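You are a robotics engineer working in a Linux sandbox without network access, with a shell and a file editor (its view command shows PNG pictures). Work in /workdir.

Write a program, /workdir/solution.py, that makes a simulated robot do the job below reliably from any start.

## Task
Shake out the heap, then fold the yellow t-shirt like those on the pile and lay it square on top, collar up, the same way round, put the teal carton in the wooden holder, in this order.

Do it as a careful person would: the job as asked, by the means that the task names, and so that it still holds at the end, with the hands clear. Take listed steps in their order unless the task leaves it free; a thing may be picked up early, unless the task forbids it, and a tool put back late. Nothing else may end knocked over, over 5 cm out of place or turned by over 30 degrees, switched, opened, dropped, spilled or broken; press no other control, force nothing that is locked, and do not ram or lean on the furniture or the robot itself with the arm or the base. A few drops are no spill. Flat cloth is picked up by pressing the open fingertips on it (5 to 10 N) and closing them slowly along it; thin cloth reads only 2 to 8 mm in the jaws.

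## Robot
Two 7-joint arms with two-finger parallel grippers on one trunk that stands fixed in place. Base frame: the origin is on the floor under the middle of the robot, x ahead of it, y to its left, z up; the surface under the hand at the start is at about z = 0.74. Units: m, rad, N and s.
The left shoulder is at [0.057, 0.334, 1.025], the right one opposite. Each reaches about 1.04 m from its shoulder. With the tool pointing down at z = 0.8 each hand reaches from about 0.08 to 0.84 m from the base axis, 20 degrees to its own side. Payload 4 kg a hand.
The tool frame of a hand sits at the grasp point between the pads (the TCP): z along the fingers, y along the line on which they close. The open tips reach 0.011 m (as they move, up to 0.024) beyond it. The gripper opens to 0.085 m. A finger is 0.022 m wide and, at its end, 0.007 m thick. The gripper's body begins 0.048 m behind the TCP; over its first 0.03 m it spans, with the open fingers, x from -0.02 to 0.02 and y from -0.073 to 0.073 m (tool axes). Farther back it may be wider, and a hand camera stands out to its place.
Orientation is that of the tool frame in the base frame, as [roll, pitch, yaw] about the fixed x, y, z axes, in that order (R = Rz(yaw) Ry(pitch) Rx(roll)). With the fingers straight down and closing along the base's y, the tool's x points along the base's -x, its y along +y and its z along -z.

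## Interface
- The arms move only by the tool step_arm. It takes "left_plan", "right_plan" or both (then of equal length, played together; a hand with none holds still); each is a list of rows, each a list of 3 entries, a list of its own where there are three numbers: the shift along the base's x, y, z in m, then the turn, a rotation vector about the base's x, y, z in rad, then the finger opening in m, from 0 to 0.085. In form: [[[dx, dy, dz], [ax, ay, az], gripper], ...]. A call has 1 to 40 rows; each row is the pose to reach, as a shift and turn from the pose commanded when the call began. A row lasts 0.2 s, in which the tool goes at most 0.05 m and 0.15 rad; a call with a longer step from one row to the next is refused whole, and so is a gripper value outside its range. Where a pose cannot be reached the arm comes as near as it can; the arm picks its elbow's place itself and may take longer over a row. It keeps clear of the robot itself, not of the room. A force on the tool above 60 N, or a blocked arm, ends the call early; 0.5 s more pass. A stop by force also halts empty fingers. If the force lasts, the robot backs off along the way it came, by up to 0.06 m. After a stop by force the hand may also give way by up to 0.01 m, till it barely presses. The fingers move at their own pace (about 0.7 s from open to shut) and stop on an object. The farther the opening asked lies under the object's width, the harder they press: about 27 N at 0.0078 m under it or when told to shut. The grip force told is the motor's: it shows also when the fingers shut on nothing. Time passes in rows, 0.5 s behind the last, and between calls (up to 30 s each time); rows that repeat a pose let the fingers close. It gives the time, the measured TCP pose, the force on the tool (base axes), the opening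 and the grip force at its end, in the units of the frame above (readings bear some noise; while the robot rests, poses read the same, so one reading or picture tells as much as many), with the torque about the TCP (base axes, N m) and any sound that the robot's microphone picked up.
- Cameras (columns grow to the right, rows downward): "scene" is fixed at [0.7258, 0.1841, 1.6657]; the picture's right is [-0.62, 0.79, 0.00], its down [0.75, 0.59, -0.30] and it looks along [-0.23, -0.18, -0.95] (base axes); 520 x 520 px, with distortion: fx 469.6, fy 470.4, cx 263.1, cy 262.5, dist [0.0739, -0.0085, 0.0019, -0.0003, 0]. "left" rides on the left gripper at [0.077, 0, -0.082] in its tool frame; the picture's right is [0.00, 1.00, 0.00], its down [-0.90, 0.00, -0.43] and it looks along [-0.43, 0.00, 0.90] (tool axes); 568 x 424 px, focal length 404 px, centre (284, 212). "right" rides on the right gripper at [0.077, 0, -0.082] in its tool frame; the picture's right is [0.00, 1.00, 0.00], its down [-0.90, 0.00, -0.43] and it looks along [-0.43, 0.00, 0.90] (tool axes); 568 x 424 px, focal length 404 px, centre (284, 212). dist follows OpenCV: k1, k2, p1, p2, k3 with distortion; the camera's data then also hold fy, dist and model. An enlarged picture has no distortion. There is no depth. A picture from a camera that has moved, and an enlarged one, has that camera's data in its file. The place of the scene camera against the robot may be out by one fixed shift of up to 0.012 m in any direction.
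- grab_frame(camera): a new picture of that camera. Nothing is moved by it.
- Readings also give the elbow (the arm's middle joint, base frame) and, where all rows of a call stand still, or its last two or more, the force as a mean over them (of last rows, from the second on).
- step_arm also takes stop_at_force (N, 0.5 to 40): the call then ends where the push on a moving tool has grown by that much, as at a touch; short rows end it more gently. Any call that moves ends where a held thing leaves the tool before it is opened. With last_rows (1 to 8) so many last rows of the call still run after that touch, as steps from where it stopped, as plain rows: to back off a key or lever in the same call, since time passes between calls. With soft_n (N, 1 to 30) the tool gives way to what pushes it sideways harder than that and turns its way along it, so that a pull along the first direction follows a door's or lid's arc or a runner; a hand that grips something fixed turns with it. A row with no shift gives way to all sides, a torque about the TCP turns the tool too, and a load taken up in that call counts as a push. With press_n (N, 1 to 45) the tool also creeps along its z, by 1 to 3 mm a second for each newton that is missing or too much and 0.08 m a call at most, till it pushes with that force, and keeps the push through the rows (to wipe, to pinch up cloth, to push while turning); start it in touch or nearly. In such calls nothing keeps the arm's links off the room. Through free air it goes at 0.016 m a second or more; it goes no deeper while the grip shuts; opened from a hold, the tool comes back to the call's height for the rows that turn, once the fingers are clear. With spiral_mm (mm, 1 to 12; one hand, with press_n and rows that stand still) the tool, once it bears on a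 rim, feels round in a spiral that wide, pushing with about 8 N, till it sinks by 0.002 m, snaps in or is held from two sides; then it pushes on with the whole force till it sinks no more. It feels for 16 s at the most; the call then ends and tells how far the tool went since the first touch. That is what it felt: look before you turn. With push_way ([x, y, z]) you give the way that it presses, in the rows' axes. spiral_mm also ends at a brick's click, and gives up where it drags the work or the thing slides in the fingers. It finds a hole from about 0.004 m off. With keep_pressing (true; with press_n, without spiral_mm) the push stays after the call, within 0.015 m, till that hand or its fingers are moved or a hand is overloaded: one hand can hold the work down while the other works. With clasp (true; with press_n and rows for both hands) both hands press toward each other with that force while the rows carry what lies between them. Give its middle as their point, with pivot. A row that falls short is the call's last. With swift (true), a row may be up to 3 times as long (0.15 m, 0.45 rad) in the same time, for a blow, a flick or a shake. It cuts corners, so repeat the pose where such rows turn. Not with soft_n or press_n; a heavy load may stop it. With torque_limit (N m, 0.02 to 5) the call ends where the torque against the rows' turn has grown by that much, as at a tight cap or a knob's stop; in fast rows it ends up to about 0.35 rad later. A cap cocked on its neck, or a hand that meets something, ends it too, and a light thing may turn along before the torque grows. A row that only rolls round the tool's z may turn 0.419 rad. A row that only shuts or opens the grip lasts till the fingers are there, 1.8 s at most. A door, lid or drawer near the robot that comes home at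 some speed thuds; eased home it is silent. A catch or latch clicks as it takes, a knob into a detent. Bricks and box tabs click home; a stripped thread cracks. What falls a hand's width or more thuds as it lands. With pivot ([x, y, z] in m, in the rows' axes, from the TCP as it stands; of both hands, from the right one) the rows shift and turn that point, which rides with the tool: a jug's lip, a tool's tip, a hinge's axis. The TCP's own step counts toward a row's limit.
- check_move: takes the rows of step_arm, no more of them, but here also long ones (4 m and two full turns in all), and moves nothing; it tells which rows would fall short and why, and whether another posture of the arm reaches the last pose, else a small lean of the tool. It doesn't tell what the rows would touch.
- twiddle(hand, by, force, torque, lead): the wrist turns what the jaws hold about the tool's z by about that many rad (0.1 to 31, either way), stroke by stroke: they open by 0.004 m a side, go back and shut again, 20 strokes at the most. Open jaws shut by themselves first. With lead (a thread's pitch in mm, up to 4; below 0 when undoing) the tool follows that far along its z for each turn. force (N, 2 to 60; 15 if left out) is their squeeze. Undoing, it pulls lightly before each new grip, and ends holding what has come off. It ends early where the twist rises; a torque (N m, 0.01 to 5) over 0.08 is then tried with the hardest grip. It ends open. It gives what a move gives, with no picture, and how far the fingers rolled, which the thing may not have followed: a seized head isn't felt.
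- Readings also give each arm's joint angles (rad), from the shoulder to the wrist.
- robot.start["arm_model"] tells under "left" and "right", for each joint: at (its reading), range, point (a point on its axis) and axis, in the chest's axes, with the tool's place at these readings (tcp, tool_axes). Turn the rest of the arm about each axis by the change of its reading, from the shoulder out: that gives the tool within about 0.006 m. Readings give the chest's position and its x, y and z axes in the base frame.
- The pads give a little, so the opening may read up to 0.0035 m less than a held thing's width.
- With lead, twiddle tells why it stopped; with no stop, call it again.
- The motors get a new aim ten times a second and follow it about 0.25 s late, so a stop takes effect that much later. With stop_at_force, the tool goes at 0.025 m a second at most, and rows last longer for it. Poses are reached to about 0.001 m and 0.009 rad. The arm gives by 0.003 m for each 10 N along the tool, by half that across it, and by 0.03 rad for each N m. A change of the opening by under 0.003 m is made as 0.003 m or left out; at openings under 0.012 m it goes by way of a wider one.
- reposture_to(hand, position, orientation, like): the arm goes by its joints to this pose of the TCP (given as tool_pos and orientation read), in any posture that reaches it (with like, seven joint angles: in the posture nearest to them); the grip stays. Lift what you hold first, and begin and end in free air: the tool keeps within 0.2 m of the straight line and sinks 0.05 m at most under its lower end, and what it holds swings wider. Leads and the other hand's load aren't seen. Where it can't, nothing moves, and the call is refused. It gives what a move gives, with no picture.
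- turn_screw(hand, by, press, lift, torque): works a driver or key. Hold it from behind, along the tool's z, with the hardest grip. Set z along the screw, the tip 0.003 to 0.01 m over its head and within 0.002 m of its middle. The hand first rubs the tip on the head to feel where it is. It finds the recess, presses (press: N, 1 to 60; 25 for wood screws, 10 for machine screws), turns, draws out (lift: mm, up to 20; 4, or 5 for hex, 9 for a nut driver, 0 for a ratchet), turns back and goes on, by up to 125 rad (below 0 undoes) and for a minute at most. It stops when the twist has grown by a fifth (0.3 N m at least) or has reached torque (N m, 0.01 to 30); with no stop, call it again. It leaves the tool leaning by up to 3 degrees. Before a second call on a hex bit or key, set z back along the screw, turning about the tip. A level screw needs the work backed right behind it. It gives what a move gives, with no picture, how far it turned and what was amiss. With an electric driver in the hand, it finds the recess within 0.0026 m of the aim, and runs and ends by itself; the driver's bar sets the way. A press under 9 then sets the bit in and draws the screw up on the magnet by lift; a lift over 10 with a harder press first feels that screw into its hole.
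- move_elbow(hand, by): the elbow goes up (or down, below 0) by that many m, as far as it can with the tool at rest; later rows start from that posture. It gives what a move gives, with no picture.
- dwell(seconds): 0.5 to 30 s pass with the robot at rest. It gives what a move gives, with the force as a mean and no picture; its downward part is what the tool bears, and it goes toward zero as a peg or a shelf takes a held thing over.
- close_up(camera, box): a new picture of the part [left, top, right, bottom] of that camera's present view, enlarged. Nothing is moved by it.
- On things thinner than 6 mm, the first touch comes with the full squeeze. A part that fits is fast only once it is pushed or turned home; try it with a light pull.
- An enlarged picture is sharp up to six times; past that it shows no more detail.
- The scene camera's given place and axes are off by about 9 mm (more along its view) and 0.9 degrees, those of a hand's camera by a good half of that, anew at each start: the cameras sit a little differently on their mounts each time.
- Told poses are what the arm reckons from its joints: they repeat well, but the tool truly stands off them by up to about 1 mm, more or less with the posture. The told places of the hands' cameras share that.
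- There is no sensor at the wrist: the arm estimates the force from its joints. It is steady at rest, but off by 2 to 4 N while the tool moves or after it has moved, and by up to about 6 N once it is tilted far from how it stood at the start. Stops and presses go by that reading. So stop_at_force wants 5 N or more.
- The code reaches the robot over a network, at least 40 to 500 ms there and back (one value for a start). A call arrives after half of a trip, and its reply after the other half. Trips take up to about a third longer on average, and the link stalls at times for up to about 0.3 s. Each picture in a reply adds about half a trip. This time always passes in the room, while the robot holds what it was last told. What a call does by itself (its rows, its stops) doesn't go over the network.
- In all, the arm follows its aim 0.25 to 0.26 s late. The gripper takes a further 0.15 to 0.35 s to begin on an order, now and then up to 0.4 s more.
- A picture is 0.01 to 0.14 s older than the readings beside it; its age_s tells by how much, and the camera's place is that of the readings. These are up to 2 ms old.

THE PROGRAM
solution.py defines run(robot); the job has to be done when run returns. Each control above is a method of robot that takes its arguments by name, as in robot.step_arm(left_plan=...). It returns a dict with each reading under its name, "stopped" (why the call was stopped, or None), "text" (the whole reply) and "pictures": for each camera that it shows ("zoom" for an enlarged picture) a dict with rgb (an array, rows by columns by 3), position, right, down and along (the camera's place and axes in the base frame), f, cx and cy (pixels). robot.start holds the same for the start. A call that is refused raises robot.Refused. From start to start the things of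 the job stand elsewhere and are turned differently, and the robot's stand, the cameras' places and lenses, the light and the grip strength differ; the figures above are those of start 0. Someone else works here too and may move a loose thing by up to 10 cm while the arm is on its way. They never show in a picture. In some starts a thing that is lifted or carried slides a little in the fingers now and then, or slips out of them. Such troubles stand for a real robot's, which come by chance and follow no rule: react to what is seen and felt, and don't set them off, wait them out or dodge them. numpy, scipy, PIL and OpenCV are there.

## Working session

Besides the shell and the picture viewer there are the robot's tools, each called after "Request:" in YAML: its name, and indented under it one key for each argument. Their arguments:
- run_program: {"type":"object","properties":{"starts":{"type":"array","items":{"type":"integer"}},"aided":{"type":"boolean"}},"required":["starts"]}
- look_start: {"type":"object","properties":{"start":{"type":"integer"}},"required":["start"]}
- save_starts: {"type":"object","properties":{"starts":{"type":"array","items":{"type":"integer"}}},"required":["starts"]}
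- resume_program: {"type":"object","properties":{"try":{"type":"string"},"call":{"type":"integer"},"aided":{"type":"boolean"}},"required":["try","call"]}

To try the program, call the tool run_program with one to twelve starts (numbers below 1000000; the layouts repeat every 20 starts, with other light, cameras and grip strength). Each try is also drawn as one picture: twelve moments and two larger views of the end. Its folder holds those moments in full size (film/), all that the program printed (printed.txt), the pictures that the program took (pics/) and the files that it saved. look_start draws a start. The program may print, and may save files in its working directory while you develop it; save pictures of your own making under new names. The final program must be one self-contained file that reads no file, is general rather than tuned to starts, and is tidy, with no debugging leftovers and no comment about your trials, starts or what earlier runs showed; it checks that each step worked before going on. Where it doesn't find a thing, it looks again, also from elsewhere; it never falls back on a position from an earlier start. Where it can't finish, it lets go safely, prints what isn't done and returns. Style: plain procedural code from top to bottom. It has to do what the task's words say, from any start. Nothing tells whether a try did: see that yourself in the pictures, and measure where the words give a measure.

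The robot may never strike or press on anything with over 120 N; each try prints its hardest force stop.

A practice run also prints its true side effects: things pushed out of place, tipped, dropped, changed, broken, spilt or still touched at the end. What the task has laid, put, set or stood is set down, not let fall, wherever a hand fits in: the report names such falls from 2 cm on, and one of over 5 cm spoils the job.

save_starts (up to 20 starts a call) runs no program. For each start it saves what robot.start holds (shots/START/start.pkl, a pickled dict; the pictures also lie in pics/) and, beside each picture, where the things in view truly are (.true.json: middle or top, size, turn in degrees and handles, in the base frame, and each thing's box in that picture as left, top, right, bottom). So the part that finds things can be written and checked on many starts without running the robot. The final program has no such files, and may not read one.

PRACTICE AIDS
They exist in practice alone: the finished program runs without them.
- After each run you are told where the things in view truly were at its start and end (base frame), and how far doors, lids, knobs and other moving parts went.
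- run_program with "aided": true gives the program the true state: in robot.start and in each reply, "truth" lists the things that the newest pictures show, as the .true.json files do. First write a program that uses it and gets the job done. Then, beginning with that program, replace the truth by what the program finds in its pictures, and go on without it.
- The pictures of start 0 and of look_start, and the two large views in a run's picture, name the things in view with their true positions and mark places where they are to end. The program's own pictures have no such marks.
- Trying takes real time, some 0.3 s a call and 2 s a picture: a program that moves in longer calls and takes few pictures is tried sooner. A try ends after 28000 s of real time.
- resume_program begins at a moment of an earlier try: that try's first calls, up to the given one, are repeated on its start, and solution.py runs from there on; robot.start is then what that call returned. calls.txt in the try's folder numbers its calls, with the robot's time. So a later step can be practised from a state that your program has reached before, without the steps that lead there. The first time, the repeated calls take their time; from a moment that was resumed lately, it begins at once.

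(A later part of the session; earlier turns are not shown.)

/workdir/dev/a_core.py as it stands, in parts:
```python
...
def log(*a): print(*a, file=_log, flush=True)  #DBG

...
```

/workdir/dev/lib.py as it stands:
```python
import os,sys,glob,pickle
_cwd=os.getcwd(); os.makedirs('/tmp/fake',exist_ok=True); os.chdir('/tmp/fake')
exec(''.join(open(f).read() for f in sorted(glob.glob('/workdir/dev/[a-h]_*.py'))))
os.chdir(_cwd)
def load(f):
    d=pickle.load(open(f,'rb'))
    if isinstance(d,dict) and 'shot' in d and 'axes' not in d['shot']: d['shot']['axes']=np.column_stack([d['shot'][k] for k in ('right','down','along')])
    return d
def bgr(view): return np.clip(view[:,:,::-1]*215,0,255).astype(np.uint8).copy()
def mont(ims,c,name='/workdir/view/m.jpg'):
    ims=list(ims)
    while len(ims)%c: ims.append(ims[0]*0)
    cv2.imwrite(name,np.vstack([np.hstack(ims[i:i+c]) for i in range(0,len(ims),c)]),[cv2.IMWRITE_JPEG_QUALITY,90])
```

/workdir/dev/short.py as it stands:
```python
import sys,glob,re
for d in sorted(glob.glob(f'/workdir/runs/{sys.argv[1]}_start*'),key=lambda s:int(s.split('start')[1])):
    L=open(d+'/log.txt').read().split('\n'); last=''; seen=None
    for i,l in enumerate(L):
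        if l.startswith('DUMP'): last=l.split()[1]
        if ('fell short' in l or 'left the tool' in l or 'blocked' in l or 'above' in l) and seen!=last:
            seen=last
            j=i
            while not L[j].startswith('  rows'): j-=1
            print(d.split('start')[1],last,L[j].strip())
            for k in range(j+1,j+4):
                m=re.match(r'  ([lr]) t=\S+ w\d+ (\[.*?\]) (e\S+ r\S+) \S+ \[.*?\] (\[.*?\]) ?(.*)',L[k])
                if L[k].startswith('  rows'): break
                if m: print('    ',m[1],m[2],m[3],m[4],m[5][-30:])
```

```bash
cd /workdir; cat > dev/seq.sh <<'E'
#!/bin/bash
cd /workdir; for d in $(ls -d runs/$1_start* | sort -t t -k3 -n); do echo -n "== ${d##*start}: "; grep -e DUMP -e MISHAP -e MISSED -e 'NOT NEAT' $d/log.txt | sed 's/DUMP [0-9]*_//; s/ {.*//; s/lay_//; s/MISHAP \(.*\) [0-9.]*$/[\1]/' | tr '\n' ' ' | tr -s ' '; echo; done
E
bash dev/seq.sh 031; python3 dev/done.py 031; python3 dev/short.py 031 | cut -c1-130
```

```text
== 0: pile corn corn corn shou flat flip pull hem side side folded done NOT NEAT look look look look look look 
== 1: pile corn corn side corn side shou flat [the shirt is not where it was] flat flip pull [an arm was held up] shou flat flip pull hem [the shirt got out of shape] side shou shou flat side side folded done look look look 
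== 2: pile corn corn side shou flat side side folded done look look look 
== 3: pile corn shou corn corn shou flat flip pull hem side side folded done look look look 
== 4: pile corn corn coll side shou flat side side folded done NOT NEAT look look look 
== 7: pile corn corn corn corn coll side shou flat flip pull hem [the shirt got out of shape] side shou flat side side [the cloth slipped] corn corn shou side shou flat flip pull hem side side folded done look look look 
== 13: pile corn corn corn side shou flat side side folded done look look look 
== 14: pile corn corn corn side shou flat flip pull hem [the shirt got out of shape] shou flat [the shirt is not where it was] flat [the shirt is not where it was] flat [the shirt is not where it was] flat [the shirt is not where it was] flat [the shirt is not where it was] flat [the shirt is not where it was] flat [the shirt is not where it was] flat [the shirt is not where it was] flat [the shirt is not where it was] flat [the shirt is not where it was] flat [the shirt is not where it was] flat [the shirt is not where it was] flat [the shirt is not where it was] flat [the shirt is not where it was] flat [the shirt is not where it was] flat [the shirt is not where it was] flat [the shirt is not where it was] look look look 
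== 15: pile corn corn corn shou flat flip pull hem side side MISSED folded done look look look 
== 16: pile corn corn coll side shou flat flip pull hem [the shirt got out of shape] side shou flat flip pull hem side side MISSED folded done look look look 
== 17: pile corn corn corn coll side MISSED side shou flat flip pull hem [the shirt got out of shape] side shou shou side shou shou side shou shou side look look look 
== 18: pile corn corn coll side MISSED side shou shou side shou shou side shou shou side shou shou side shou shou look look look 
0 pile err [0.    0.001] 0.02 [0.222 0.184 0.04 ] x [-0.114 -0.075  0.076  0.112] y [-0.133 -0.086  0.05   0.094] neck [ 0.103 -0.046] 0.83
1 pile err [-0.002  0.002] 0.02 [0.22  0.183 0.043] x [-0.093 -0.089  0.103  0.104] y [-0.095 -0.084  0.088  0.091] neck [ 0.111 -0.006] 0.828
2 pile err [-0.001  0.002] 0.01 [0.222 0.183 0.045] x [-0.105 -0.093  0.103  0.108] y [-0.105 -0.091  0.087  0.095] neck [ 0.109 -0.013] 0.828
3 pile err [-0.001  0.   ] 0.01 [0.221 0.182 0.046] x [-0.097 -0.092  0.1    0.103] y [-0.091 -0.089  0.083  0.091] neck [ 0.111 -0.004] 0.832
4 pile err [-0.001  0.001] 0.01 [0.22  0.182 0.048] x [-0.119 -0.107  0.084  0.095] y [-0.115 -0.082  0.069  0.082] neck [ 0.102 -0.023] 0.828
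7 pile err [-0.001  0.001] -0.0 [0.218 0.18  0.045] x [-0.096 -0.09   0.084  0.099] y [-0.088 -0.086  0.088  0.096] neck [0.102 0.01 ] 0.832
13 pile err [-0.001  0.001] -0.01 [0.22  0.182 0.047] x [-0.093 -0.087  0.107  0.109] y [-0.092 -0.08   0.073  0.095] neck [ 0.111 -0.024] 0.838
15 pile err [-0.001  0.001] -0.01 [0.22  0.183 0.045] x [-0.1   -0.097  0.097  0.114] y [-0.089 -0.083  0.086  0.105] neck [0.114 0.012] 0.829
16 pile err [-0.001  0.001] 0.0 [0.222 0.183 0.048] x [-0.1   -0.099  0.102  0.105] y [-0.101 -0.089  0.078  0.09 ] neck [ 0.109 -0.018] 0.831
1 11_pull rows 5 gap 0.143
     l [0.891 0.052 0.769] e0.014 r0.03 [0.2, 1.4, -0.3, 0.5, 0.2, 0.7, 0.2] 
     r [ 0.908 -0.222  0.769] e0.017 r0.03 [-0.1, 1.4, -0.4, 0.5, -0.1, 0.8, 1.0] the arm fell short
7 10_flip rows 1 gap 0.321
     l [0.572 0.142 0.774] e0.014 r0.04 [0.3, 0.9, -0.1, 1.5, 0.1, 0.8, -0.5] 
     r [ 0.567 -0.291  0.774] e0.014 r0.03 [-0.1, 0.8, -0.2, 1.6, 0.2, 0.7, -0.4] the arm fell short
7 13_lay_side rows 8 gap 0.048
     l [0.904 0.063 0.82 ] e0.014 r0.00 [0.1, 1.3, -0.3, 0.6, 0.0, 0.6, 0.5] 
     r [0.572 0.042 0.828] e0.004 r0.01 [0.5, 1.0, -0.4, 1.0, 0.4, 1.2, 0.1] the arm fell short
7 17_side rows 20 gap 0.039
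     l [0.772 0.019 0.823] e0.043 r0.01 [0.7, 1.1, 0.6, 1.0, -0.4, 0.7, -1.8] ; the commanded pose is now th
     r [ 0.762 -0.124  0.822] e0.042 r0.02 [0.6, 1.0, 0.6, 1.3, -0.8, 0.6, -1.3] ; the commanded pose is now th
17 06_lay_side rows 9 gap 0.032
     l [0.518 0.056 0.833] e0.001 r0.00 [0.2, 0.8, -0.1, 1.6, -0.4, 0.9, -1.3] anded pose is now the measured
     r [0.866 0.073 0.767] e0.068 r0.07 [0.6, 1.4, 0.2, 0.6, 0.2, 0.6, -0.6] anded pose is now the measured
17 11_pull rows 1 gap 0.185
     l [0.89  0.049 0.768] e0.012 r0.02 [0.1, 1.4, -0.5, 0.5, 0.3, 0.7, 0.4] 
     r [ 0.892 -0.23   0.771] e0.011 r0.01 [0.0, 1.3, -0.3, 0.5, 0.3, 0.9, 0.5] the arm fell short
18 05_lay_side rows 9 gap 0.031
     l [0.517 0.042 0.834] e0.001 r0.01 [0.3, 0.7, -0.1, 1.6, -0.5, 0.8, -1.4] anded pose is now the measured
     r [0.841 0.074 0.768] e0.068 r0.07 [0.6, 1.3, 0.1, 0.6, 0.2, 0.7, -0.5] anded pose is now the measured
```

View /workdir/view/m.jpg

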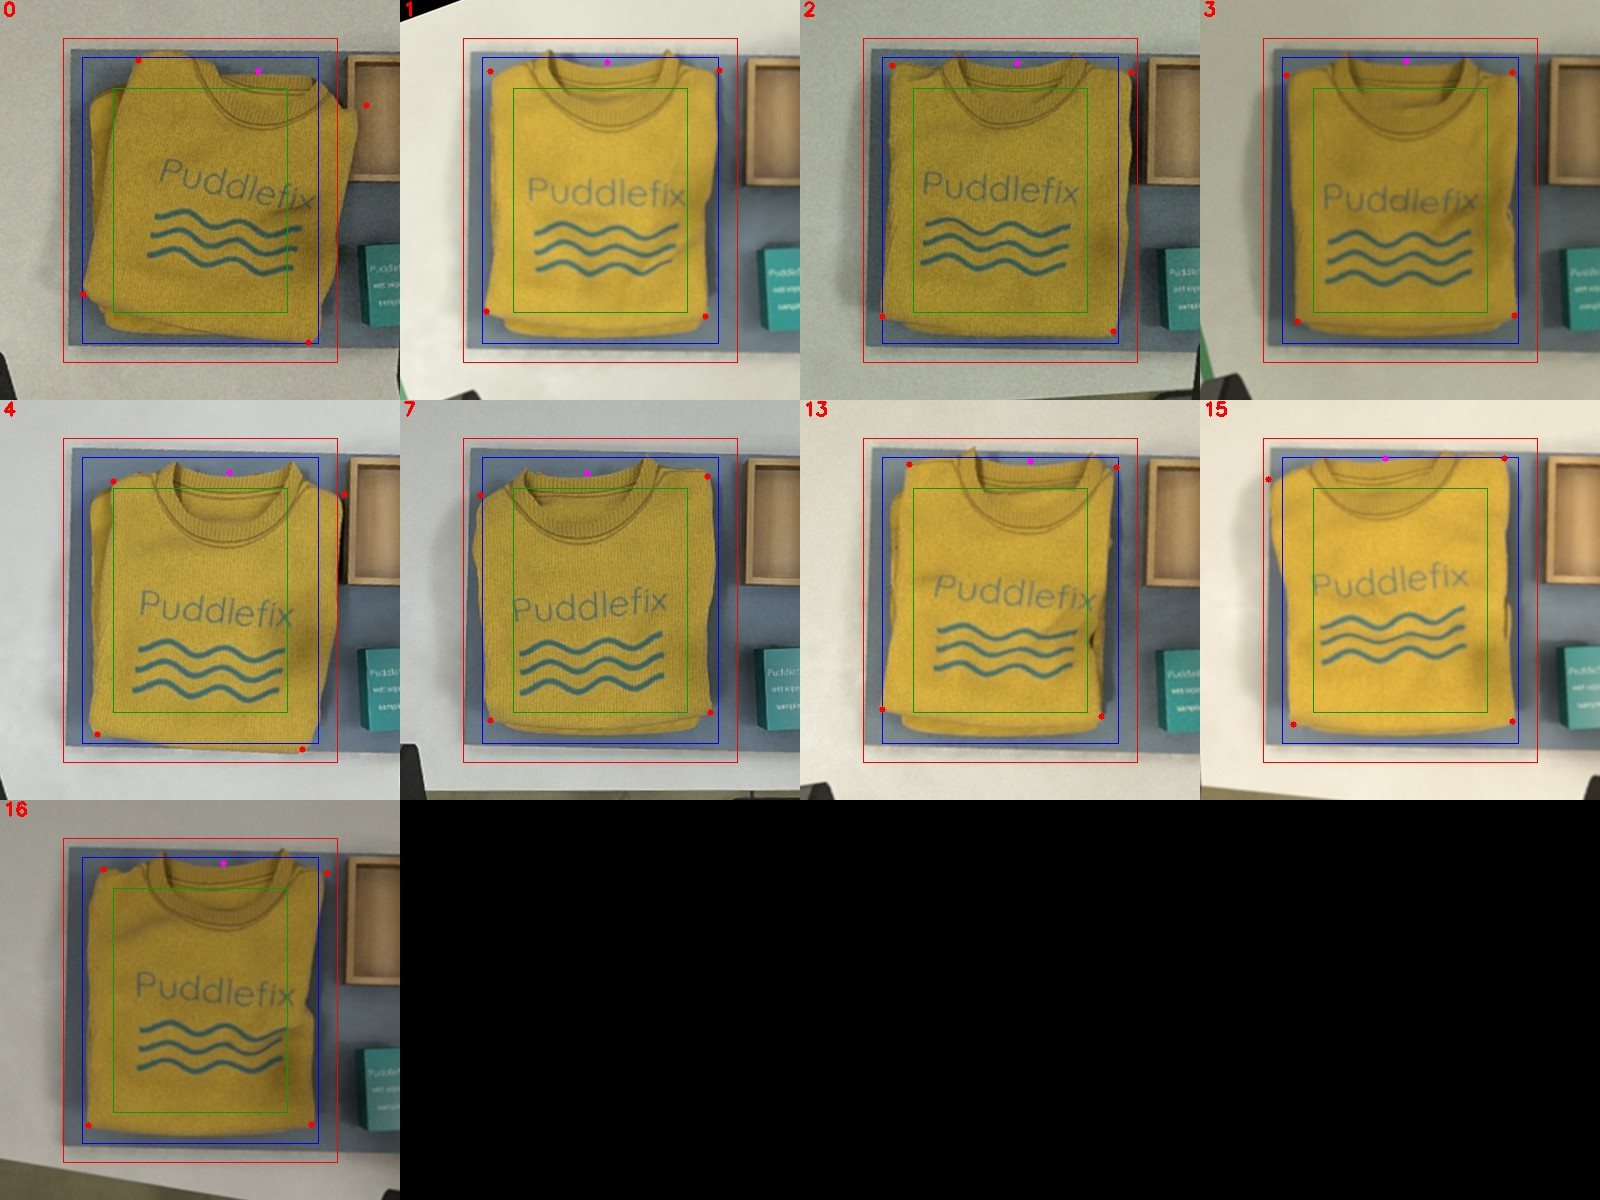

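```bash
cd /workdir; wc -l dev/*.py solution.py; cat dev/a_core.py
```

```text
   423 dev/a_core.py
   162 dev/b_cloth.py
   158 dev/base.py
   108 dev/c_shape.py
    17 dev/cart.py
    19 dev/col.py
   214 dev/d_spread.py
     7 dev/dbg.py
    22 dev/done.py
    14 dev/e1.py
   117 dev/e10.py
    54 dev/e11.py
    59 dev/e12.py
    22 dev/e13.py
    18 dev/e14.py
    10 dev/e15.py
    11 dev/e16.py
    20 dev/e17.py
    13 dev/e18.py
    11 dev/e19.py
    28 dev/e2.py
    50 dev/e20.py
    27 dev/e21.py
     9 dev/e22.py
     6 dev/e23.py
     8 dev/e24.py
    41 dev/e3.py
    14 dev/e4.py
    20 dev/e5.py
    17 dev/e6.py
    38 dev/e7.py
    62 dev/e8.py
    87 dev/e9.py
   196 dev/e_fold.py
   131 dev/f_carton.py
    40 dev/fake.py
    19 dev/grid.py
    48 dev/h_run.py
    47 dev/kin.py
     8 dev/kin2.py
    13 dev/lib.py
    14 dev/mont.py
    21 dev/plans.py
    14 dev/short.py
     8 dev/show.py
    14 dev/snap.py
     9 dev/states.py
  1282 solution.py
  3750 total
"""Shake out a t-shirt, fold it, lay it on its pile, then put the carton in its holder."""
import itertools

import cv2
import numpy as np
from scipy import ndimage, optimize
from scipy.spatial.transform import Rotation
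import pickle, time  #DBG
_log = open('log.txt', 'w')  #DBG
def log(*a): print(*a, file=_log, flush=True)  #DBG

TABLE = 0.74
UP = np.array([0.0, 0.0, 1.0])
HANDS = ("left", "right")
SIDE = {"left": 1, "right": -1}
SHOULDER = {hand: np.array([0.06, 0.334 * SIDE[hand], 1.025]) for hand in HANDS}
UPPER_ARM, FOREARM, WRIST_TO_TCP, TIP = 0.421, 0.314, 0.309, 0.02
ELBOW_UP = [0.0, 0.3, 0.0, 1.6, 0.0, 1.1, 0.0]
CAMERA_PLACE, CAMERA_LOOKS = np.array([0.077, 0.0, -0.082]), np.array([-0.43, 0.0, 0.903])
OPEN = 0.085
CLOTH_IN_JAWS = 0.0009

# The top view: rows run toward the robot, columns to its right.
PIXEL = 0.002
VIEW_X, VIEW_Y = (0.40, 1.10), (-0.50, 0.70)

bot = {}


class Failed(Exception):
    """The job cannot be finished."""


class Mishap(Exception):
    """A step went wrong and has to be done again."""


# ---------------------------------------------------------------- geometry

def unit(v):
    return np.asarray(v, float) / max(np.linalg.norm(v), 1e-9)


def heading(angle):
    return np.array([np.cos(angle), np.sin(angle)])


def bearing(v):
    return np.arctan2(v[1], v[0])


def wrap(angle, period=2 * np.pi):
    return (angle + period / 2) % period - period / 2


def left_of(v):
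    return np.array([-v[1], v[0]])


def at(xy, height):
    return np.array([xy[0], xy[1], TABLE + height])


def turn(vector):
    return Rotation.from_rotvec(vector).as_matrix()


def angle_between(axes, others):
    return Rotation.from_matrix(axes @ others.T).magnitude()


def aim(yaw, tilt=0.0, toward=None):
    """Tool axes: fingers down, camera on the side of yaw, then the tips swung toward a bearing."""
    toward = yaw if toward is None else toward
    swing = turn(tilt * np.array([np.sin(toward), -np.cos(toward), 0.0]))
    return swing @ turn(yaw * UP) @ np.diag([1.0, -1.0, -1.0])


def outward(hand, point):
    return bearing(point[:2] - SHOULDER[hand][:2])


def arm_joints(hand, point, axes):
    """Elbow and wrist for a tool pose with the elbow up, or None where the arm does not reach."""
    wrist = point - WRIST_TO_TCP * axes[:, 2]
    span = wrist - SHOULDER[hand]
    length = np.linalg.norm(span)
    if not 0.27 < length < 0.715:
        return None
    rise = np.arcsin(span[2] / length) + np.arccos(
        (length ** 2 + UPPER_ARM ** 2 - FOREARM ** 2) / (2 * length * UPPER_ARM))
    elbow = SHOULDER[hand] + UPPER_ARM * np.append(np.cos(rise) * unit(span[:2]), np.sin(rise))
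    return (elbow, wrist) if rise < 1.45 and unit(wrist - elbow) @ axes[:, 2] > np.cos(1.9) else None


def within_reach(hand, point, axes):
    """The pose, swung about the fingertips as little as it takes for the arm to reach it."""
    tip = point + TIP * axes[:, 2]
    swing = unit(np.cross(axes[:, 2], tip - SHOULDER[hand]))
    for angle in sorted(0.02 * np.arange(-40, 80), key=abs):
        swung = turn(angle * swing) @ axes
        if arm_joints(hand, tip - TIP * swung[:, 2], swung):
            return tip - TIP * swung[:, 2], swung
    return point, axes


def arm_balls(hand, point, axes):
    """Centres and radii of balls that cover the hand, its camera and the arm."""
    joints = arm_joints(hand, point, axes)
    if joints is None:
        return None
    elbow, wrist = joints
    on_tool = np.array([[0, 0, 0, 0.025], [0, 0.04, -0.06, 0.03], [0, -0.04, -0.06, 0.03], [0.077, 0, -0.1, 0.035],
                        [0, 0, -0.12, 0.045], [0.05, 0, -0.17, 0.05], [0, 0, -0.21, 0.05], [0, 0, -0.26, 0.055]])
    links = np.vstack([np.linspace(wrist, elbow, 6), np.linspace(elbow, SHOULDER[hand], 6)])
    return np.vstack([point + on_tool[:, :3] @ axes.T, links]), np.append(on_tool[:, 3], np.full(12, 0.06))


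def arm_gap(poses):
    """Least distance between the two arms at these poses; below zero where they meet or do not reach."""
    balls = [arm_balls(hand, *poses[hand][:2]) for hand in poses]
    if any(b is None for b in balls):
        return -1.0
    if len(balls) == 1:
        return 1.0
    (a, ra), (b, rb) = balls
    return (np.linalg.norm(a[:, None] - b[None], axis=2) - ra[:, None] - rb[None]).min()


def clear_axes(points, yaws):
    """Tool axes for hands at these points, tilted as little as reach and the gap between the arms allow."""
    combos = [(0.0, {})]
    for hand, point in points.items():
        options = []
        for veer in (0.0, 0.5, 1.0):
            toward = outward(hand, point) - SIDE[hand] * veer
            tilts = [t for t in np.arange(0, 1.5, 0.1) if arm_joints(hand, point, aim(yaws[hand], t, toward))]
            options += [(t + 0.1 * veer, aim(yaws[hand], t, toward)) for t in tilts[:7:2]]
        options = options or [(9.0, within_reach(hand, point, aim(yaws[hand]))[1])]
        combos = [(cost + more, {**chosen, hand: (point, axes)}) for cost, chosen in combos for more, axes in options]
    widest = None
    for _, chosen in sorted(combos, key=lambda combo: combo[0]):
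        gap = arm_gap(chosen)
        if widest is None or gap > widest[0]:
            widest = gap, chosen
        if gap > 0.035:
            break
    return {hand: pose[1] for hand, pose in widest[1].items()}


# ---------------------------------------------------------------- moving

def place(hand):
    return np.array(bot["reading"][hand + "_tool_pos"], float)


def attitude(hand):
    return Rotation.from_euler("xyz", bot["reading"][hand + "_orientation"]).as_matrix()


def jaws(hand):
    return bot["reading"][hand + "_opening"]


def holds_cloth(hand):
    return bot["goal"][hand][2] < 0.002 and jaws(hand) > CLOTH_IN_JAWS


def subdivide(stations, longest, widest):
    """Rows of {hand: (point, axes, opening)} from the first station through the others, in bounded steps."""
    rows = []
    for start, end in zip(stations, stations[1:]):
        legs = {hand: (end[hand][0] - start[hand][0], Rotation.from_matrix(end[hand][1] @ start[hand][1].T).as_rotvec())
                for hand in end}
        count = max(max(np.linalg.norm(way) / longest, np.linalg.norm(spin) / widest, 1) for way, spin in legs.values())
        for share in np.linspace(0, 1, int(np.ceil(count)) + 1)[1:]:
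            rows.append({hand: (start[hand][0] + share * way, turn(share * spin) @ start[hand][1], end[hand][2])
                         for hand, (way, spin) in legs.items()})
    return rows


def off_pose(hand, point, axes):
    return np.linalg.norm(place(hand) - point) > 0.01 or angle_between(attitude(hand), axes) > 0.1


def move(paths, pace=0.045, rest=0, **options):
    """Take each hand through its (point, axes, opening) stations, in step; None keeps a value.

    Returns why the move did not get to its end, or None.
    """
    paths = {hand: path if isinstance(path, list) else [path] for hand, path in paths.items()}
    stations = [{hand: bot["goal"][hand] for hand in paths}]
    for k in range(max(map(len, paths.values()))):
        stations.append({hand: [old if new is None else new for old, new in zip(stations[-1][hand], path[:k + 1][-1])]
                         for hand, path in paths.items()})
    swift = pace > 0.05
    rows = [{hand: (*within_reach(hand, *pose[:2]), pose[2]) for hand, pose in row.items()}
            for row in subdivide(stations, pace, 0.26 if swift else 0.12)]
    rows = subdivide(stations[:1] + rows, *((0.148, 0.4) if swift else (0.049, 0.148)))
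    rows += rows[-1:] * (rest + swift)
    if swift:
        options["swift"] = True
    gaps = [arm_gap({**bot["goal"], **row}) for row in [{}] + rows]
    log('  rows', len(rows), 'gap %.3f' % min(gaps))  #DBG
    if any(-1 < gap < min(0, gaps[0]) - 0.01 for gap in gaps):
        raise Mishap("the arms would meet")
    for first in range(0, len(rows), 40):
        batch, plans = rows[first:first + 40], {}
        for hand in paths:
            point, axes, _ = bot["goal"][hand]
            plans[hand + "_plan"] = [[(p - point).tolist(), Rotation.from_matrix(a @ axes.T).as_rotvec().tolist(), float(o)]
                                     for p, a, o in (row[hand] for row in batch)]
        _t = time.time()  #DBG
        bot["reading"] = bot["robot"].step_arm(**plans, **options)
        stopped = bot["reading"]["stopped"]
        if not stopped and "press_n" not in options and any(off_pose(hand, *batch[-1][hand][:2]) for hand in paths):
            log('  late', [np.round(place(hand) - batch[-1][hand][0], 3) for hand in paths])  #DBG
            bot["reading"] = bot["robot"].dwell(seconds=0.5)
        for hand, (point, axes, opening) in batch[-1].items():
            log(' ', hand[0], 't=%.1f' % bot['reading']['time'], 'w%.0f' % (time.time() - _t), np.round(place(hand), 3), 'e%.3f' % np.linalg.norm(place(hand) - point), 'r%.2f' % Rotation.from_matrix(attitude(hand) @ axes.T).magnitude(), jaws(hand), bot['reading'][hand + '_wrist_force'], np.round(bot['reading'][hand + '_joint angles'], 1).tolist(), (stopped or '')[:90])  #DBG
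            if "press_n" in options:
                point = place(hand) - 0.0003 * options["press_n"] * UP
            elif stopped or off_pose(hand, point, axes):
                point, axes, stopped = place(hand), attitude(hand), stopped or "the arm fell short"
            bot["goal"][hand] = point, axes, opening
        if stopped:
            return stopped
    return None


def shift(hands, by, opening=None, **options):
    return move({hand: (bot["goal"][hand][0] + by, None, opening) for hand in hands}, **options)


def rest_pose(hand):
    return np.array([0.52, 0.35 * SIDE[hand], 1.03]), aim(0, 0.15), OPEN


def settle_posture(hand):
    """Bring an empty hand to its rest pose with the elbow up and the last joint in mid range."""
    point, axes, _ = rest_pose(hand)
    bot["reading"] = bot["robot"].reposture_to(hand=hand, position=point.tolist(), like=ELBOW_UP,
                                               orientation=Rotation.from_matrix(axes).as_euler("xyz").tolist())
    log('posture', hand, bot['reading']['time'], bot['reading'][hand + '_joint angles'])  #DBG
    bot["goal"][hand] = place(hand), attitude(hand), bot["goal"][hand][2]


def begin(robot):
    bot.update(robot=robot, reading=robot.start, mount=np.zeros(6), dice=np.random.default_rng(0))
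    bot["grips used"] = []
    bot["goal"] = {hand: (place(hand), attitude(hand), min(jaws(hand), OPEN)) for hand in HANDS}
    bot["goal"] = {h: (p, a, o if o > 0.02 else 0.0) for h, (p, a, o) in bot["goal"].items()}  #DBG


# ---------------------------------------------------------------- seeing

def picture():
    """A picture from the left hand's camera, whose place is corrected for how it sits on its mount."""
    reply = bot["robot"].grab_frame(camera="left")
    bot['truth'] = {t['name']: t for t in sorted(reply.get('truth') or [], key=lambda t: t.get('centre', [0, 0, 0])[2])}  #DBG
    shot, mount = reply["pictures"]["left"], bot["mount"]
    axes = np.column_stack([shot["right"], shot["down"], shot["along"]])
    return {**shot, "position": shot["position"] + axes @ mount[:3], "axes": axes @ turn(mount[3:])}


def look_from(spot, height, yaw=0.0, tilt=0.45):
    """Take a picture with the camera at this height and aimed at the spot; both hands must be empty."""
    for hand in HANDS:
        joints = bot["reading"][hand + "_joint angles"]
        if abs(joints[0]) > 2.4 or min(joints[1], joints[3], joints[5] + 0.2) < 0 or abs(joints[6]) > 2.8:
            settle_posture(hand)
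    axes = aim(yaw, tilt)
    along = axes @ CAMERA_LOOKS
    point = at(spot, 0) + height / along[2] * along - axes @ CAMERA_PLACE
    move({"left": (point, axes, OPEN), "right": rest_pose("right")}, pace=0.09, rest=1)
    return picture()


def matched_rays(shots):
    """(pair of pictures, pair of rays in the camera's axes) for the features that two pictures share."""
    sift = cv2.SIFT_create(contrastThreshold=0.015)
    found = [sift.detectAndCompute(cv2.cvtColor(shot["rgb"], cv2.COLOR_RGB2GRAY), None) for shot in shots]
    for pair in itertools.combinations([k for k in range(len(shots)) if len(found[k][0]) > 1], 2):
        for best, second in cv2.BFMatcher().knnMatch(*(found[k][1] for k in pair), k=2):
            if best.distance < 0.8 * second.distance:
                pixels = [found[k][0][i].pt for k, i in zip(pair, (best.queryIdx, best.trainIdx))]
                yield pair, [unit([u - shots[k]["cx"], v - shots[k]["cy"], shots[k]["f"]])
                             for k, (u, v) in zip(pair, pixels)]


def calibrate(spot):
    """Find how the camera sits on its mount: the rays to one thing from different attitudes must meet."""
    shots = [look_from(spot, *view) for view in ((0.46, 1.3, 0.45), (0.3, 0.8, 0.2), (0.36, 0, 0.1), (0.5, 0, 0.5),
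                                                 (0.4, -1.2, 0.5), (0.26, -1.5, 0.1))]
    pickle.dump(shots, open('cal.pkl', 'wb'))  #DBG
    matches = list(matched_rays(shots))
    if len(matches) < 50:
        return
    pairs, rays = map(np.array, zip(*matches))
    origins, axes = (np.array([shot[key] for shot in shots])[pairs] for key in ("position", "axes"))

    def cast(mount):
        return origins + axes @ mount[:3], np.einsum("nkij,nkj->nki", axes @ turn(mount[3:]), rays)

    def gaps(mount):
        starts, ways = cast(mount)
        normals = np.cross(ways[:, 0], ways[:, 1])
        return np.sum(normals * (starts[:, 0] - starts[:, 1]), axis=1) / (np.linalg.norm(normals, axis=1) + 1e-6)

    mount = np.zeros(6)
    starts, ways = cast(mount)
    spots = starts + ways * ((TABLE + 0.03 - starts[..., 2]) / ways[..., 2])[..., None]
    on_table = np.linalg.norm(spots[:, 0] - spots[:, 1], axis=1) < 0.05
    for scale in (0.008, 0.004, 0.002, 0.001, 0.0005, 0.0005):
        weights = on_table / (1 + (gaps(mount) / scale) ** 2)
        mount = optimize.least_squares(lambda m: np.concatenate([weights * gaps(m), 0.2 * m[:3], 0.1 * m[3:]]), mount).x
    log('CAL', np.round(mount * 1000, 1), on_table.sum(), np.sum(abs(gaps(mount)) < 0.001))  #DBG
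    if abs(mount).max() < 0.05:
        bot["mount"] = mount


def project(shot, points):
    right, down, depth = np.moveaxis((points - shot["position"]) @ shot["axes"], -1, 0)
    depth = np.maximum(depth, 1e-3)
    return shot["cx"] + shot["f"] * right / depth, shot["cy"] + shot["f"] * down / depth


def to_table(pixels):
    """Top view pixels (column, row) as places (x, y)."""
    return np.array([VIEW_X[1], VIEW_Y[1]]) - PIXEL * np.asarray(pixels, float)[..., ::-1]


def to_view(places):
    return ((np.array([VIEW_X[1], VIEW_Y[1]]) - np.asarray(places)) / PIXEL)[..., ::-1]


def view_grid():
    rows, columns = np.mgrid[:round(np.ptp(VIEW_X) / PIXEL), :round(np.ptp(VIEW_Y) / PIXEL)]
    return to_table(np.dstack([columns, rows]))


GRID = view_grid()


def top_view(shot, height=0.003):
    """The picture as seen from straight above, true at this height, with the table made neutral grey."""
    u, v = project(shot, np.dstack([GRID, np.full(GRID.shape[:2], TABLE + height)]))
    view = cv2.remap(shot["rgb"].astype(np.float32), u.astype(np.float32), v.astype(np.float32), cv2.INTER_LINEAR)
    return view / table_white(shot)


def table_white(shot):
    """The colour of the lit table; its cast is taken from the parts that are not overexposed."""
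    colours = np.maximum(shot["rgb"][::4, ::4].reshape(-1, 3), 1).astype(np.float32)
    pale = colours[np.ptp(colours, axis=1) < 0.25 * colours.max(axis=1)]
    sound = pale[pale.max(axis=1) < 252]
    if len(sound) < 50:
        return np.float32(255)
    bright = sound[sound[:, 1] >= 0.85 * np.percentile(sound[:, 1], 97)]
    return np.median(bright / bright[:, 1:2], axis=0) * np.float32(np.percentile(pale[:, 1], 80))


def hsv(view):
    return cv2.split(cv2.cvtColor(cv2.GaussianBlur(view, (0, 0), 0.7), cv2.COLOR_RGB2HSV))


def yellow(view):
    hue, saturation, value = hsv(view)
    return (hue > 35) & (hue < 60) & (saturation > 0.48) & (value > 0.08)


def disc(radius):
    size = 2 * max(round(radius / PIXEL), 1) + 1
    return cv2.getStructuringElement(cv2.MORPH_ELLIPSE, (size, size))


def blobs(mask, least_area):
    """The filled connected parts of a mask, the largest first."""
    labels, count = ndimage.label(cv2.morphologyEx(mask.astype(np.uint8), cv2.MORPH_OPEN, disc(0.002)))
    sizes = np.bincount(labels.ravel())[1:] * PIXEL ** 2
    return [ndimage.binary_fill_holes(labels == k + 1) for k in np.argsort(-sizes) if sizes[k] >= least_area]


def area(mask):
    return mask.sum() * PIXEL ** 2


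def outline(mask):
    contours, _ = cv2.findContours(mask.astype(np.uint8), cv2.RETR_EXTERNAL, cv2.CHAIN_APPROX_NONE)
    return to_table(max(contours, key=len)[:, 0])


def nearest_edge(mask, spot):
    edge = outline(mask)
    return edge[np.linalg.norm(edge - spot, axis=1).argmin()]


def farthest(mask, way):
    if not mask.any():
        raise Mishap("the shirt is not where it was")
    reach = GRID[mask] @ way
    return GRID[mask][reach > reach.max() - 0.002].mean(axis=0)


def sample(image, places):
    pixels = to_view(places)
    return ndimage.map_coordinates(image.astype(np.float32), [pixels[..., 1], pixels[..., 0]], order=1,
                                   mode="nearest")

def dump(name, shot, view=None, marks=(), **extra):  #DBG
    bot['n'] = bot.get('n', 0) + 1  #DBG
    name = '%02d_%s' % (bot['n'], name)  #DBG
    pickle.dump(dict(shot=shot, truth=bot.get('truth'), **extra), open(name + '.pkl', 'wb'))  #DBG
    if view is None:  #DBG
        cv2.imwrite(name + '.png', shot['rgb'][:, :, ::-1]); return  #DBG
    im = np.clip(view[:, :, ::-1] * 215, 0, 255).astype(np.uint8).copy()  #DBG
    for m in marks:  #DBG
        q = np.round(to_view(np.atleast_2d(m)[:, :2])).astype(np.int32)  #DBG
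        cv2.circle(im, tuple(map(int, q[0])), 3, (0, 0, 255), 1)  #DBG
        cv2.polylines(im, [q], False, (255, 0, 0), 1)  #DBG
    cv2.imwrite(name + '.png', im[30:340, 220:560] if not extra.get('pile') else im[70:340, 10:280])  #DBG
    t = bot.get('truth', {}).get('yellow t-shirt')  #DBG
    log('DUMP', name, {k: t[k] for k in ('own_corners', 'neck', 'lies_open', 'top_z')} if t else '')  #DBG
```

```bash
cd /workdir; cat dev/b_cloth.py dev/c_shape.py
```

```text
# ---------------------------------------------------------------- handling cloth

LAY_Y = -0.07
PINCH = 0.035


def fingertips(axes, opening):
    """From the TCP to the lowest edge of the fingertips."""
    return axes @ [-0.011 * np.clip(8 * axes[2, 0], -1, 1), 0, 0.024 - 0.013 * (opening / OPEN) ** 2]


def holding(point, axes):
    """The station of a shut hand that has its cloth at this point."""
    return point - TIP * axes[:, 2], axes, None


def held(hand):
    point, axes, _ = bot["goal"][hand]
    return point + TIP * axes[:, 2]


def carry(paths, **options):
    """Move hands that hold cloth, and make sure that they get there and still hold it."""
    stopped = move(paths, **options)
    if not all(holds_cloth(hand) for hand in paths):
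        raise Mishap("the cloth slipped")
    if stopped and "stop_at_force" not in options:
        raise Mishap("an arm was held up")


def pinch_poses(hand, spot, across, yaw_cost):
    """Reachable (cost, point, axes, yaw) to pinch a spot with the jaws closing along across, the best first."""
    poses = []
    spot = spot if len(spot) == 3 else at(spot, 0)
    for yaw in outward(hand, spot) + np.arange(-2.4, 2.41, 0.15):
        twist = wrap(yaw - bearing(across) - np.pi / 2, np.pi)
        for tilt in np.arange(-0.4, 1.01, 0.1):
            axes = aim(yaw, tilt)
            point = spot - fingertips(axes, PINCH)
            cost = twist ** 2 + (0.6 if tilt > 0 else 1.2) * tilt ** 2 + yaw_cost(yaw)
            if cost < 5 and abs(yaw) < 2.9 and arm_joints(hand, point, axes):
                poses.append((cost, point, axes, yaw))
    return sorted(poses, key=lambda pose: pose[0])


def facing(angle):
    """The cost of a yaw for a hand that is to have its camera on the side of this bearing."""
    return lambda yaw: np.inf if abs(yaw - angle) > np.pi / 2 else 0.0


def plan_pinch(spots):
    """(cost, {hand: (point, axes, yaw)}) for {hand: (spot, across, yaw cost)} with the arms clear of each other."""
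    combos = [(0.0, {})]
    for hand in spots:
        poses = pinch_poses(hand, *spots[hand])
        poses = poses[:80] + poses[80::5]
        combos = [(cost + pose[0], {**chosen, hand: pose[1:]}) for cost, chosen in combos for pose in poses]
    for cost, chosen in sorted(combos, key=lambda combo: combo[0])[:8000]:
        if arm_gap(chosen) > 0.03 and arm_gap({hand: within_reach(hand, point + 0.07 * UP, axes)
                                               for hand, (point, axes, _) in chosen.items()}) > 0.028:
            return cost, chosen
    return np.inf, None


def pinch(poses):
    """Press the open fingertips on the cloth and close them along it; tells whether each hand got hold."""
    if poses is None:
        raise Mishap("the cloth is out of reach")
    over = {hand: [(poses[hand][0] + offset, poses[hand][1], PINCH) for offset in ([0, 0.05 * SIDE[hand], 0.14], 0.07 * UP)]
            if hand in poses else rest_pose(hand) for hand in HANDS}
    try:
        move(over, pace=0.09)
    except Mishap:
        move({hand: rest_pose(hand) for hand in HANDS}, pace=0.09)
        move(over, pace=0.09)
    move({hand: (pose[0] + 0.005 * UP, pose[1], None) for hand, pose in poses.items()}, pace=0.03)
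    move({hand: [(None, None, PINCH), (None, None, 0.0)] for hand in poses}, press_n=7, push_way=[0, 0, -1])
    if all(holds_cloth(hand) for hand in poses):
        return True
    log('MISSED')  #DBG
    let_go({hand: np.zeros(2) for hand in poses})
    return False


def let_go(away):
    """Open the jaws and leave the way given for each hand, then upward."""
    move({hand: (None, None, 0.03) for hand in away})
    move({hand: [(bot["goal"][hand][0] + np.append(way, height), None, None) for height in (0.015, 0.08)]
          for hand, way in away.items()})


def shake(hands):
    """Jerk the hanging shirt up and down, to and fro."""
    jerks = [np.array([0.05, 0, -0.09]), np.array([0.05, 0, -0.09]), np.zeros(3), np.zeros(3)] * 3
    carry({hand: [(bot["goal"][hand][0] + jerk, None, None) for jerk in jerks] for hand in hands}, pace=0.14)


def trail_out(hand):
    """Let the shirt hang from one hand, shake it, and lay it out lengthwise."""
    start, end = np.array([0.87, LAY_Y + 0.15 * SIDE[hand]]), np.array([0.51, LAY_Y - 0.13 * SIDE[hand]])
    axes = aim(0, 0.3)
    carry({hand: [holding(at(held(hand), 0.57), axes), holding(at(start - [0.1, 0], 0.58), axes)]})
    shake([hand])
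    carry({hand: [holding(at(start, 0.48), axes), holding(at(end, 0.02), axes)]})
    let_go({hand: 0.04 * unit(end - start)})


def lift_path(ends, yaws):
    """Stations that lift two held spots and swing them round to face the robot, and the hands' yaws at the end."""
    line, middle = ends["left"] - ends["right"], (ends["left"] + ends["right"]) / 2
    swing = wrap(np.pi / 2 - bearing(line))
    last = {hand: np.copysign(np.pi / 2, yaws[hand] + swing) for hand in HANDS}
    paths = {hand: [] for hand in HANDS}
    for share, height in ((0, 0.12), (0.25, 0.24), (0.5, 0.34), (0.75, 0.44), (1, 0.52)):
        centre = middle + share * (np.array([0.68, LAY_Y]) - middle)
        half = 0.47 * np.linalg.norm(line) * heading(bearing(line) + share * swing)
        points = {hand: at(centre + SIDE[hand] * half, height) for hand in HANDS}
        axes = clear_axes(points, {hand: yaws[hand] + share * (last[hand] - yaws[hand]) for hand in HANDS})
        for hand in HANDS:
            paths[hand].append(holding(points[hand], axes[hand]))
    return paths, last


def hang(poses):
    """Lift the shirt by two points so that it faces the robot, and pull it taut; gives the hands' yaws."""
    width = np.linalg.norm(held("left") - held("right"))
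    paths, yaws = lift_path({hand: held(hand)[:2] for hand in HANDS}, {hand: poses[hand][2] for hand in HANDS})
    carry(paths)
    carry({hand: (bot["goal"][hand][0] + [0, SIDE[hand] * (0.54 - width) / 2, 0], None, None) for hand in HANDS},
          pace=0.003, stop_at_force=5)
    carry({hand: (bot["goal"][hand][0] - [0, SIDE[hand] * 0.006, 0], None, None) for hand in HANDS})
    return yaws


def lay_out(poses):
    """Hang the shirt from two pinched points, shake it and lay it out with those points toward the robot."""
    yaws = hang(poses)
    shake(HANDS)
    width = held("left")[1] - held("right")[1]
    log('WIDTH', width, yaws)  #DBG
    paths = {}
    for hand in HANDS:
        inward = aim(yaws[hand], 0.4 if yaws[hand] * SIDE[hand] < 0 else 0.15, -SIDE[hand] * np.pi / 2)
        paths[hand] = [holding(at([x, LAY_Y + SIDE[hand] * width / 2], height), turn([0, -pitch, 0]) @ inward)
                       for x, height, pitch in ((0.93, 0.46, 0.6), (0.93, 0.37, 0.6), (0.73, 0.21, 0.7),
                                                (0.545, 0.07, 0.75), (0.54, 0.025, 0.75))]
    carry(paths, pace=0.04)
    let_go({hand: np.array([-0.03, 0.02 * SIDE[hand]]) for hand in HANDS})


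def recover():
    """Free the hands after a mishap; cloth that one of them still holds up is laid on the table."""
    lifting = [hand for hand in HANDS if holds_cloth(hand) and held(hand)[2] > TABLE + 0.04][-1:]
    free = [hand for hand in HANDS if hand not in lifting]
    move({hand: (None, None, 0.04) for hand in free})
    for hand in free:
        clear = bot["goal"][hand][0] + [0, 0.03 * SIDE[hand], 0.08 if place(hand)[2] < 1.0 else 0.0]
        move({hand: [(clear, None, None), rest_pose(hand)]})
    for hand in lifting:
        trail_out(hand)


# ---------------------------------------------------------------- the shirt's shape

# Half the outline of a flat t-shirt: toward the collar, to the left; the collar's tips are at zero.
LENGTH, HALF_WIDTH = 0.44, 0.155
HALF_PATTERN = np.array([[-0.013, 0], [-0.01, 0.03], [0, 0.05], [-0.05, 0.15], [-0.1, 0.235], [-0.185, 0.197],
                         [-0.18, HALF_WIDTH], [-LENGTH, HALF_WIDTH], [-LENGTH, 0]])
PATTERN = np.vstack([HALF_PATTERN, HALF_PATTERN[-2:0:-1] * [1, -1]])


def from_frame(frame, points):
    """Points given along and across a frame (x, y, angle) as places on the table."""
    along = heading(frame[2])
    return frame[:2] + np.asarray(points) @ np.array([along, left_of(along)])


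def into_frame(frame, places):
    along = heading(frame[2])
    return (np.asarray(places) - frame[:2]) @ np.array([along, left_of(along)]).T


def filled(polygon):
    return cv2.fillPoly(np.zeros(GRID.shape[:2], np.uint8), [np.round(to_view(polygon)).astype(np.int32)], 1) > 0


def along_edges(polygon, step=0.008):
    return np.vstack([np.linspace(a, b, max(round(np.linalg.norm(b - a) / step), 1), endpoint=False)
                      for a, b in zip(polygon, np.roll(polygon, -1, axis=0))])


def edge_distance(mask):
    """Distance from the mask's edge, below zero inside."""
    inside = mask.astype(np.uint8)
    return PIXEL * (cv2.distanceTransform(1 - inside, cv2.DIST_L2, 3) - cv2.distanceTransform(inside, cv2.DIST_L2, 3))


def fit_pattern(mask, angles):
    """The frame in which the flat pattern fits the mask best, and how much of the two overlaps."""
    distance, points = edge_distance(mask), along_edges(PATTERN)
    middle = GRID[mask].mean(axis=0)
    fits = []
    for angle in angles:
        frame = np.append(middle + 0.215 * heading(angle), angle)
        for scale in (0.03, 0.006):
            frame = optimize.least_squares(lambda f: sample(distance, from_frame(f, points)), frame, loss="cauchy",
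                                           f_scale=scale, x_scale=[1, 1, 5], diff_step=None, max_nfev=15).x
        pattern = filled(from_frame(frame, PATTERN))
        fits.append(((pattern & mask).sum() / (pattern | mask).sum(), frame))
    return max(fits, key=lambda fit: fit[0])[::-1]


def find_shoulders(mask):
    """The frame in which collar and shoulders of the pattern fit the mask's edge best, and the mean misfit."""
    distance = edge_distance(mask)
    top = along_edges(PATTERN, 0.005)
    top = top[(top[:, 0] > -0.062) & (abs(top[:, 1]) < 0.18)]
    weights = np.where(abs(top[:, 1]) < 0.065, 2.0, 1.0)
    chest = np.array([[along, across] for along in (-0.08, -0.11, -0.14) for across in np.linspace(-0.12, 0.12, 7)])

    def misfit(frame):
        off = np.minimum(abs(sample(distance, from_frame(frame, top))), 0.012)
        return np.average(off, weights=weights) + 0.02 * np.mean(sample(distance, from_frame(frame, chest)) > 0)

    edge = outline(mask)
    starts = []
    for k in range(0, len(edge), 5):
        angle = bearing(edge[k - 50] - edge[(k + 50) % len(edge)]) + np.pi / 2
        starts += [np.append(edge[k] + 0.01 * heading(a), a) for a in (angle, angle + np.pi)]
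    fits = [optimize.least_squares(lambda f: sample(distance, from_frame(f, top)), frame, loss="cauchy", f_scale=0.005,
                                   x_scale=[1, 1, 8], max_nfev=15).x for frame in sorted(starts, key=misfit)[:12]]
    frame = min(fits, key=misfit)
    return frame, misfit(frame)


def printed(view, mask):
    """Where the print shows on the cloth: it is much less red than the rest."""
    soft = cv2.GaussianBlur(view, (0, 0), 1)
    redness = soft[..., 0] / np.maximum(soft[..., 1], 0.02)
    inner = cv2.erode(mask.astype(np.uint8), disc(0.012)) > 0
    return inner & (redness < 0.9 * np.median(redness[mask])) & (soft[..., 1] > 0.55 * np.median(soft[mask][:, 1]))


def rectangle(length, width):
    return np.array([[1, 1], [1, -1], [-1, -1], [-1, 1]]) * [length / 2, width / 2]


def box_frame(mask, angle):
    """(frame, length, width) of the smallest box round a mask; the frame sits in the middle, turned near angle."""
    middle, _, turned = cv2.minAreaRect(outline(mask).astype(np.float32))
    frame = np.array([*middle, angle + wrap(np.radians(turned) - angle, np.pi / 2)])
    return frame, *np.ptp(into_frame(frame, outline(mask)), axis=0)


def hull_corners(mask):
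    """The corners of the shirt's hull in order, each as (place, way out, share of cloth around it)."""
    hull = cv2.convexHull(outline(mask).astype(np.float32))
    found = []
    cloth = GRID[mask]
    for point in cv2.approxPolyDP(hull, 0.014, True)[:, 0].astype(float):
        near = cloth[np.linalg.norm(cloth - point, axis=1) < 0.05]
        found.append((point, unit(point - near.mean(axis=0)), len(near) * PIXEL ** 2 / (np.pi * 0.05 ** 2)))
    return found


def covered(mask, frame, polygon):
    """The share of a polygon, given in the frame, that the mask covers."""
    return mask[filled(from_frame(frame, polygon))].mean()
```

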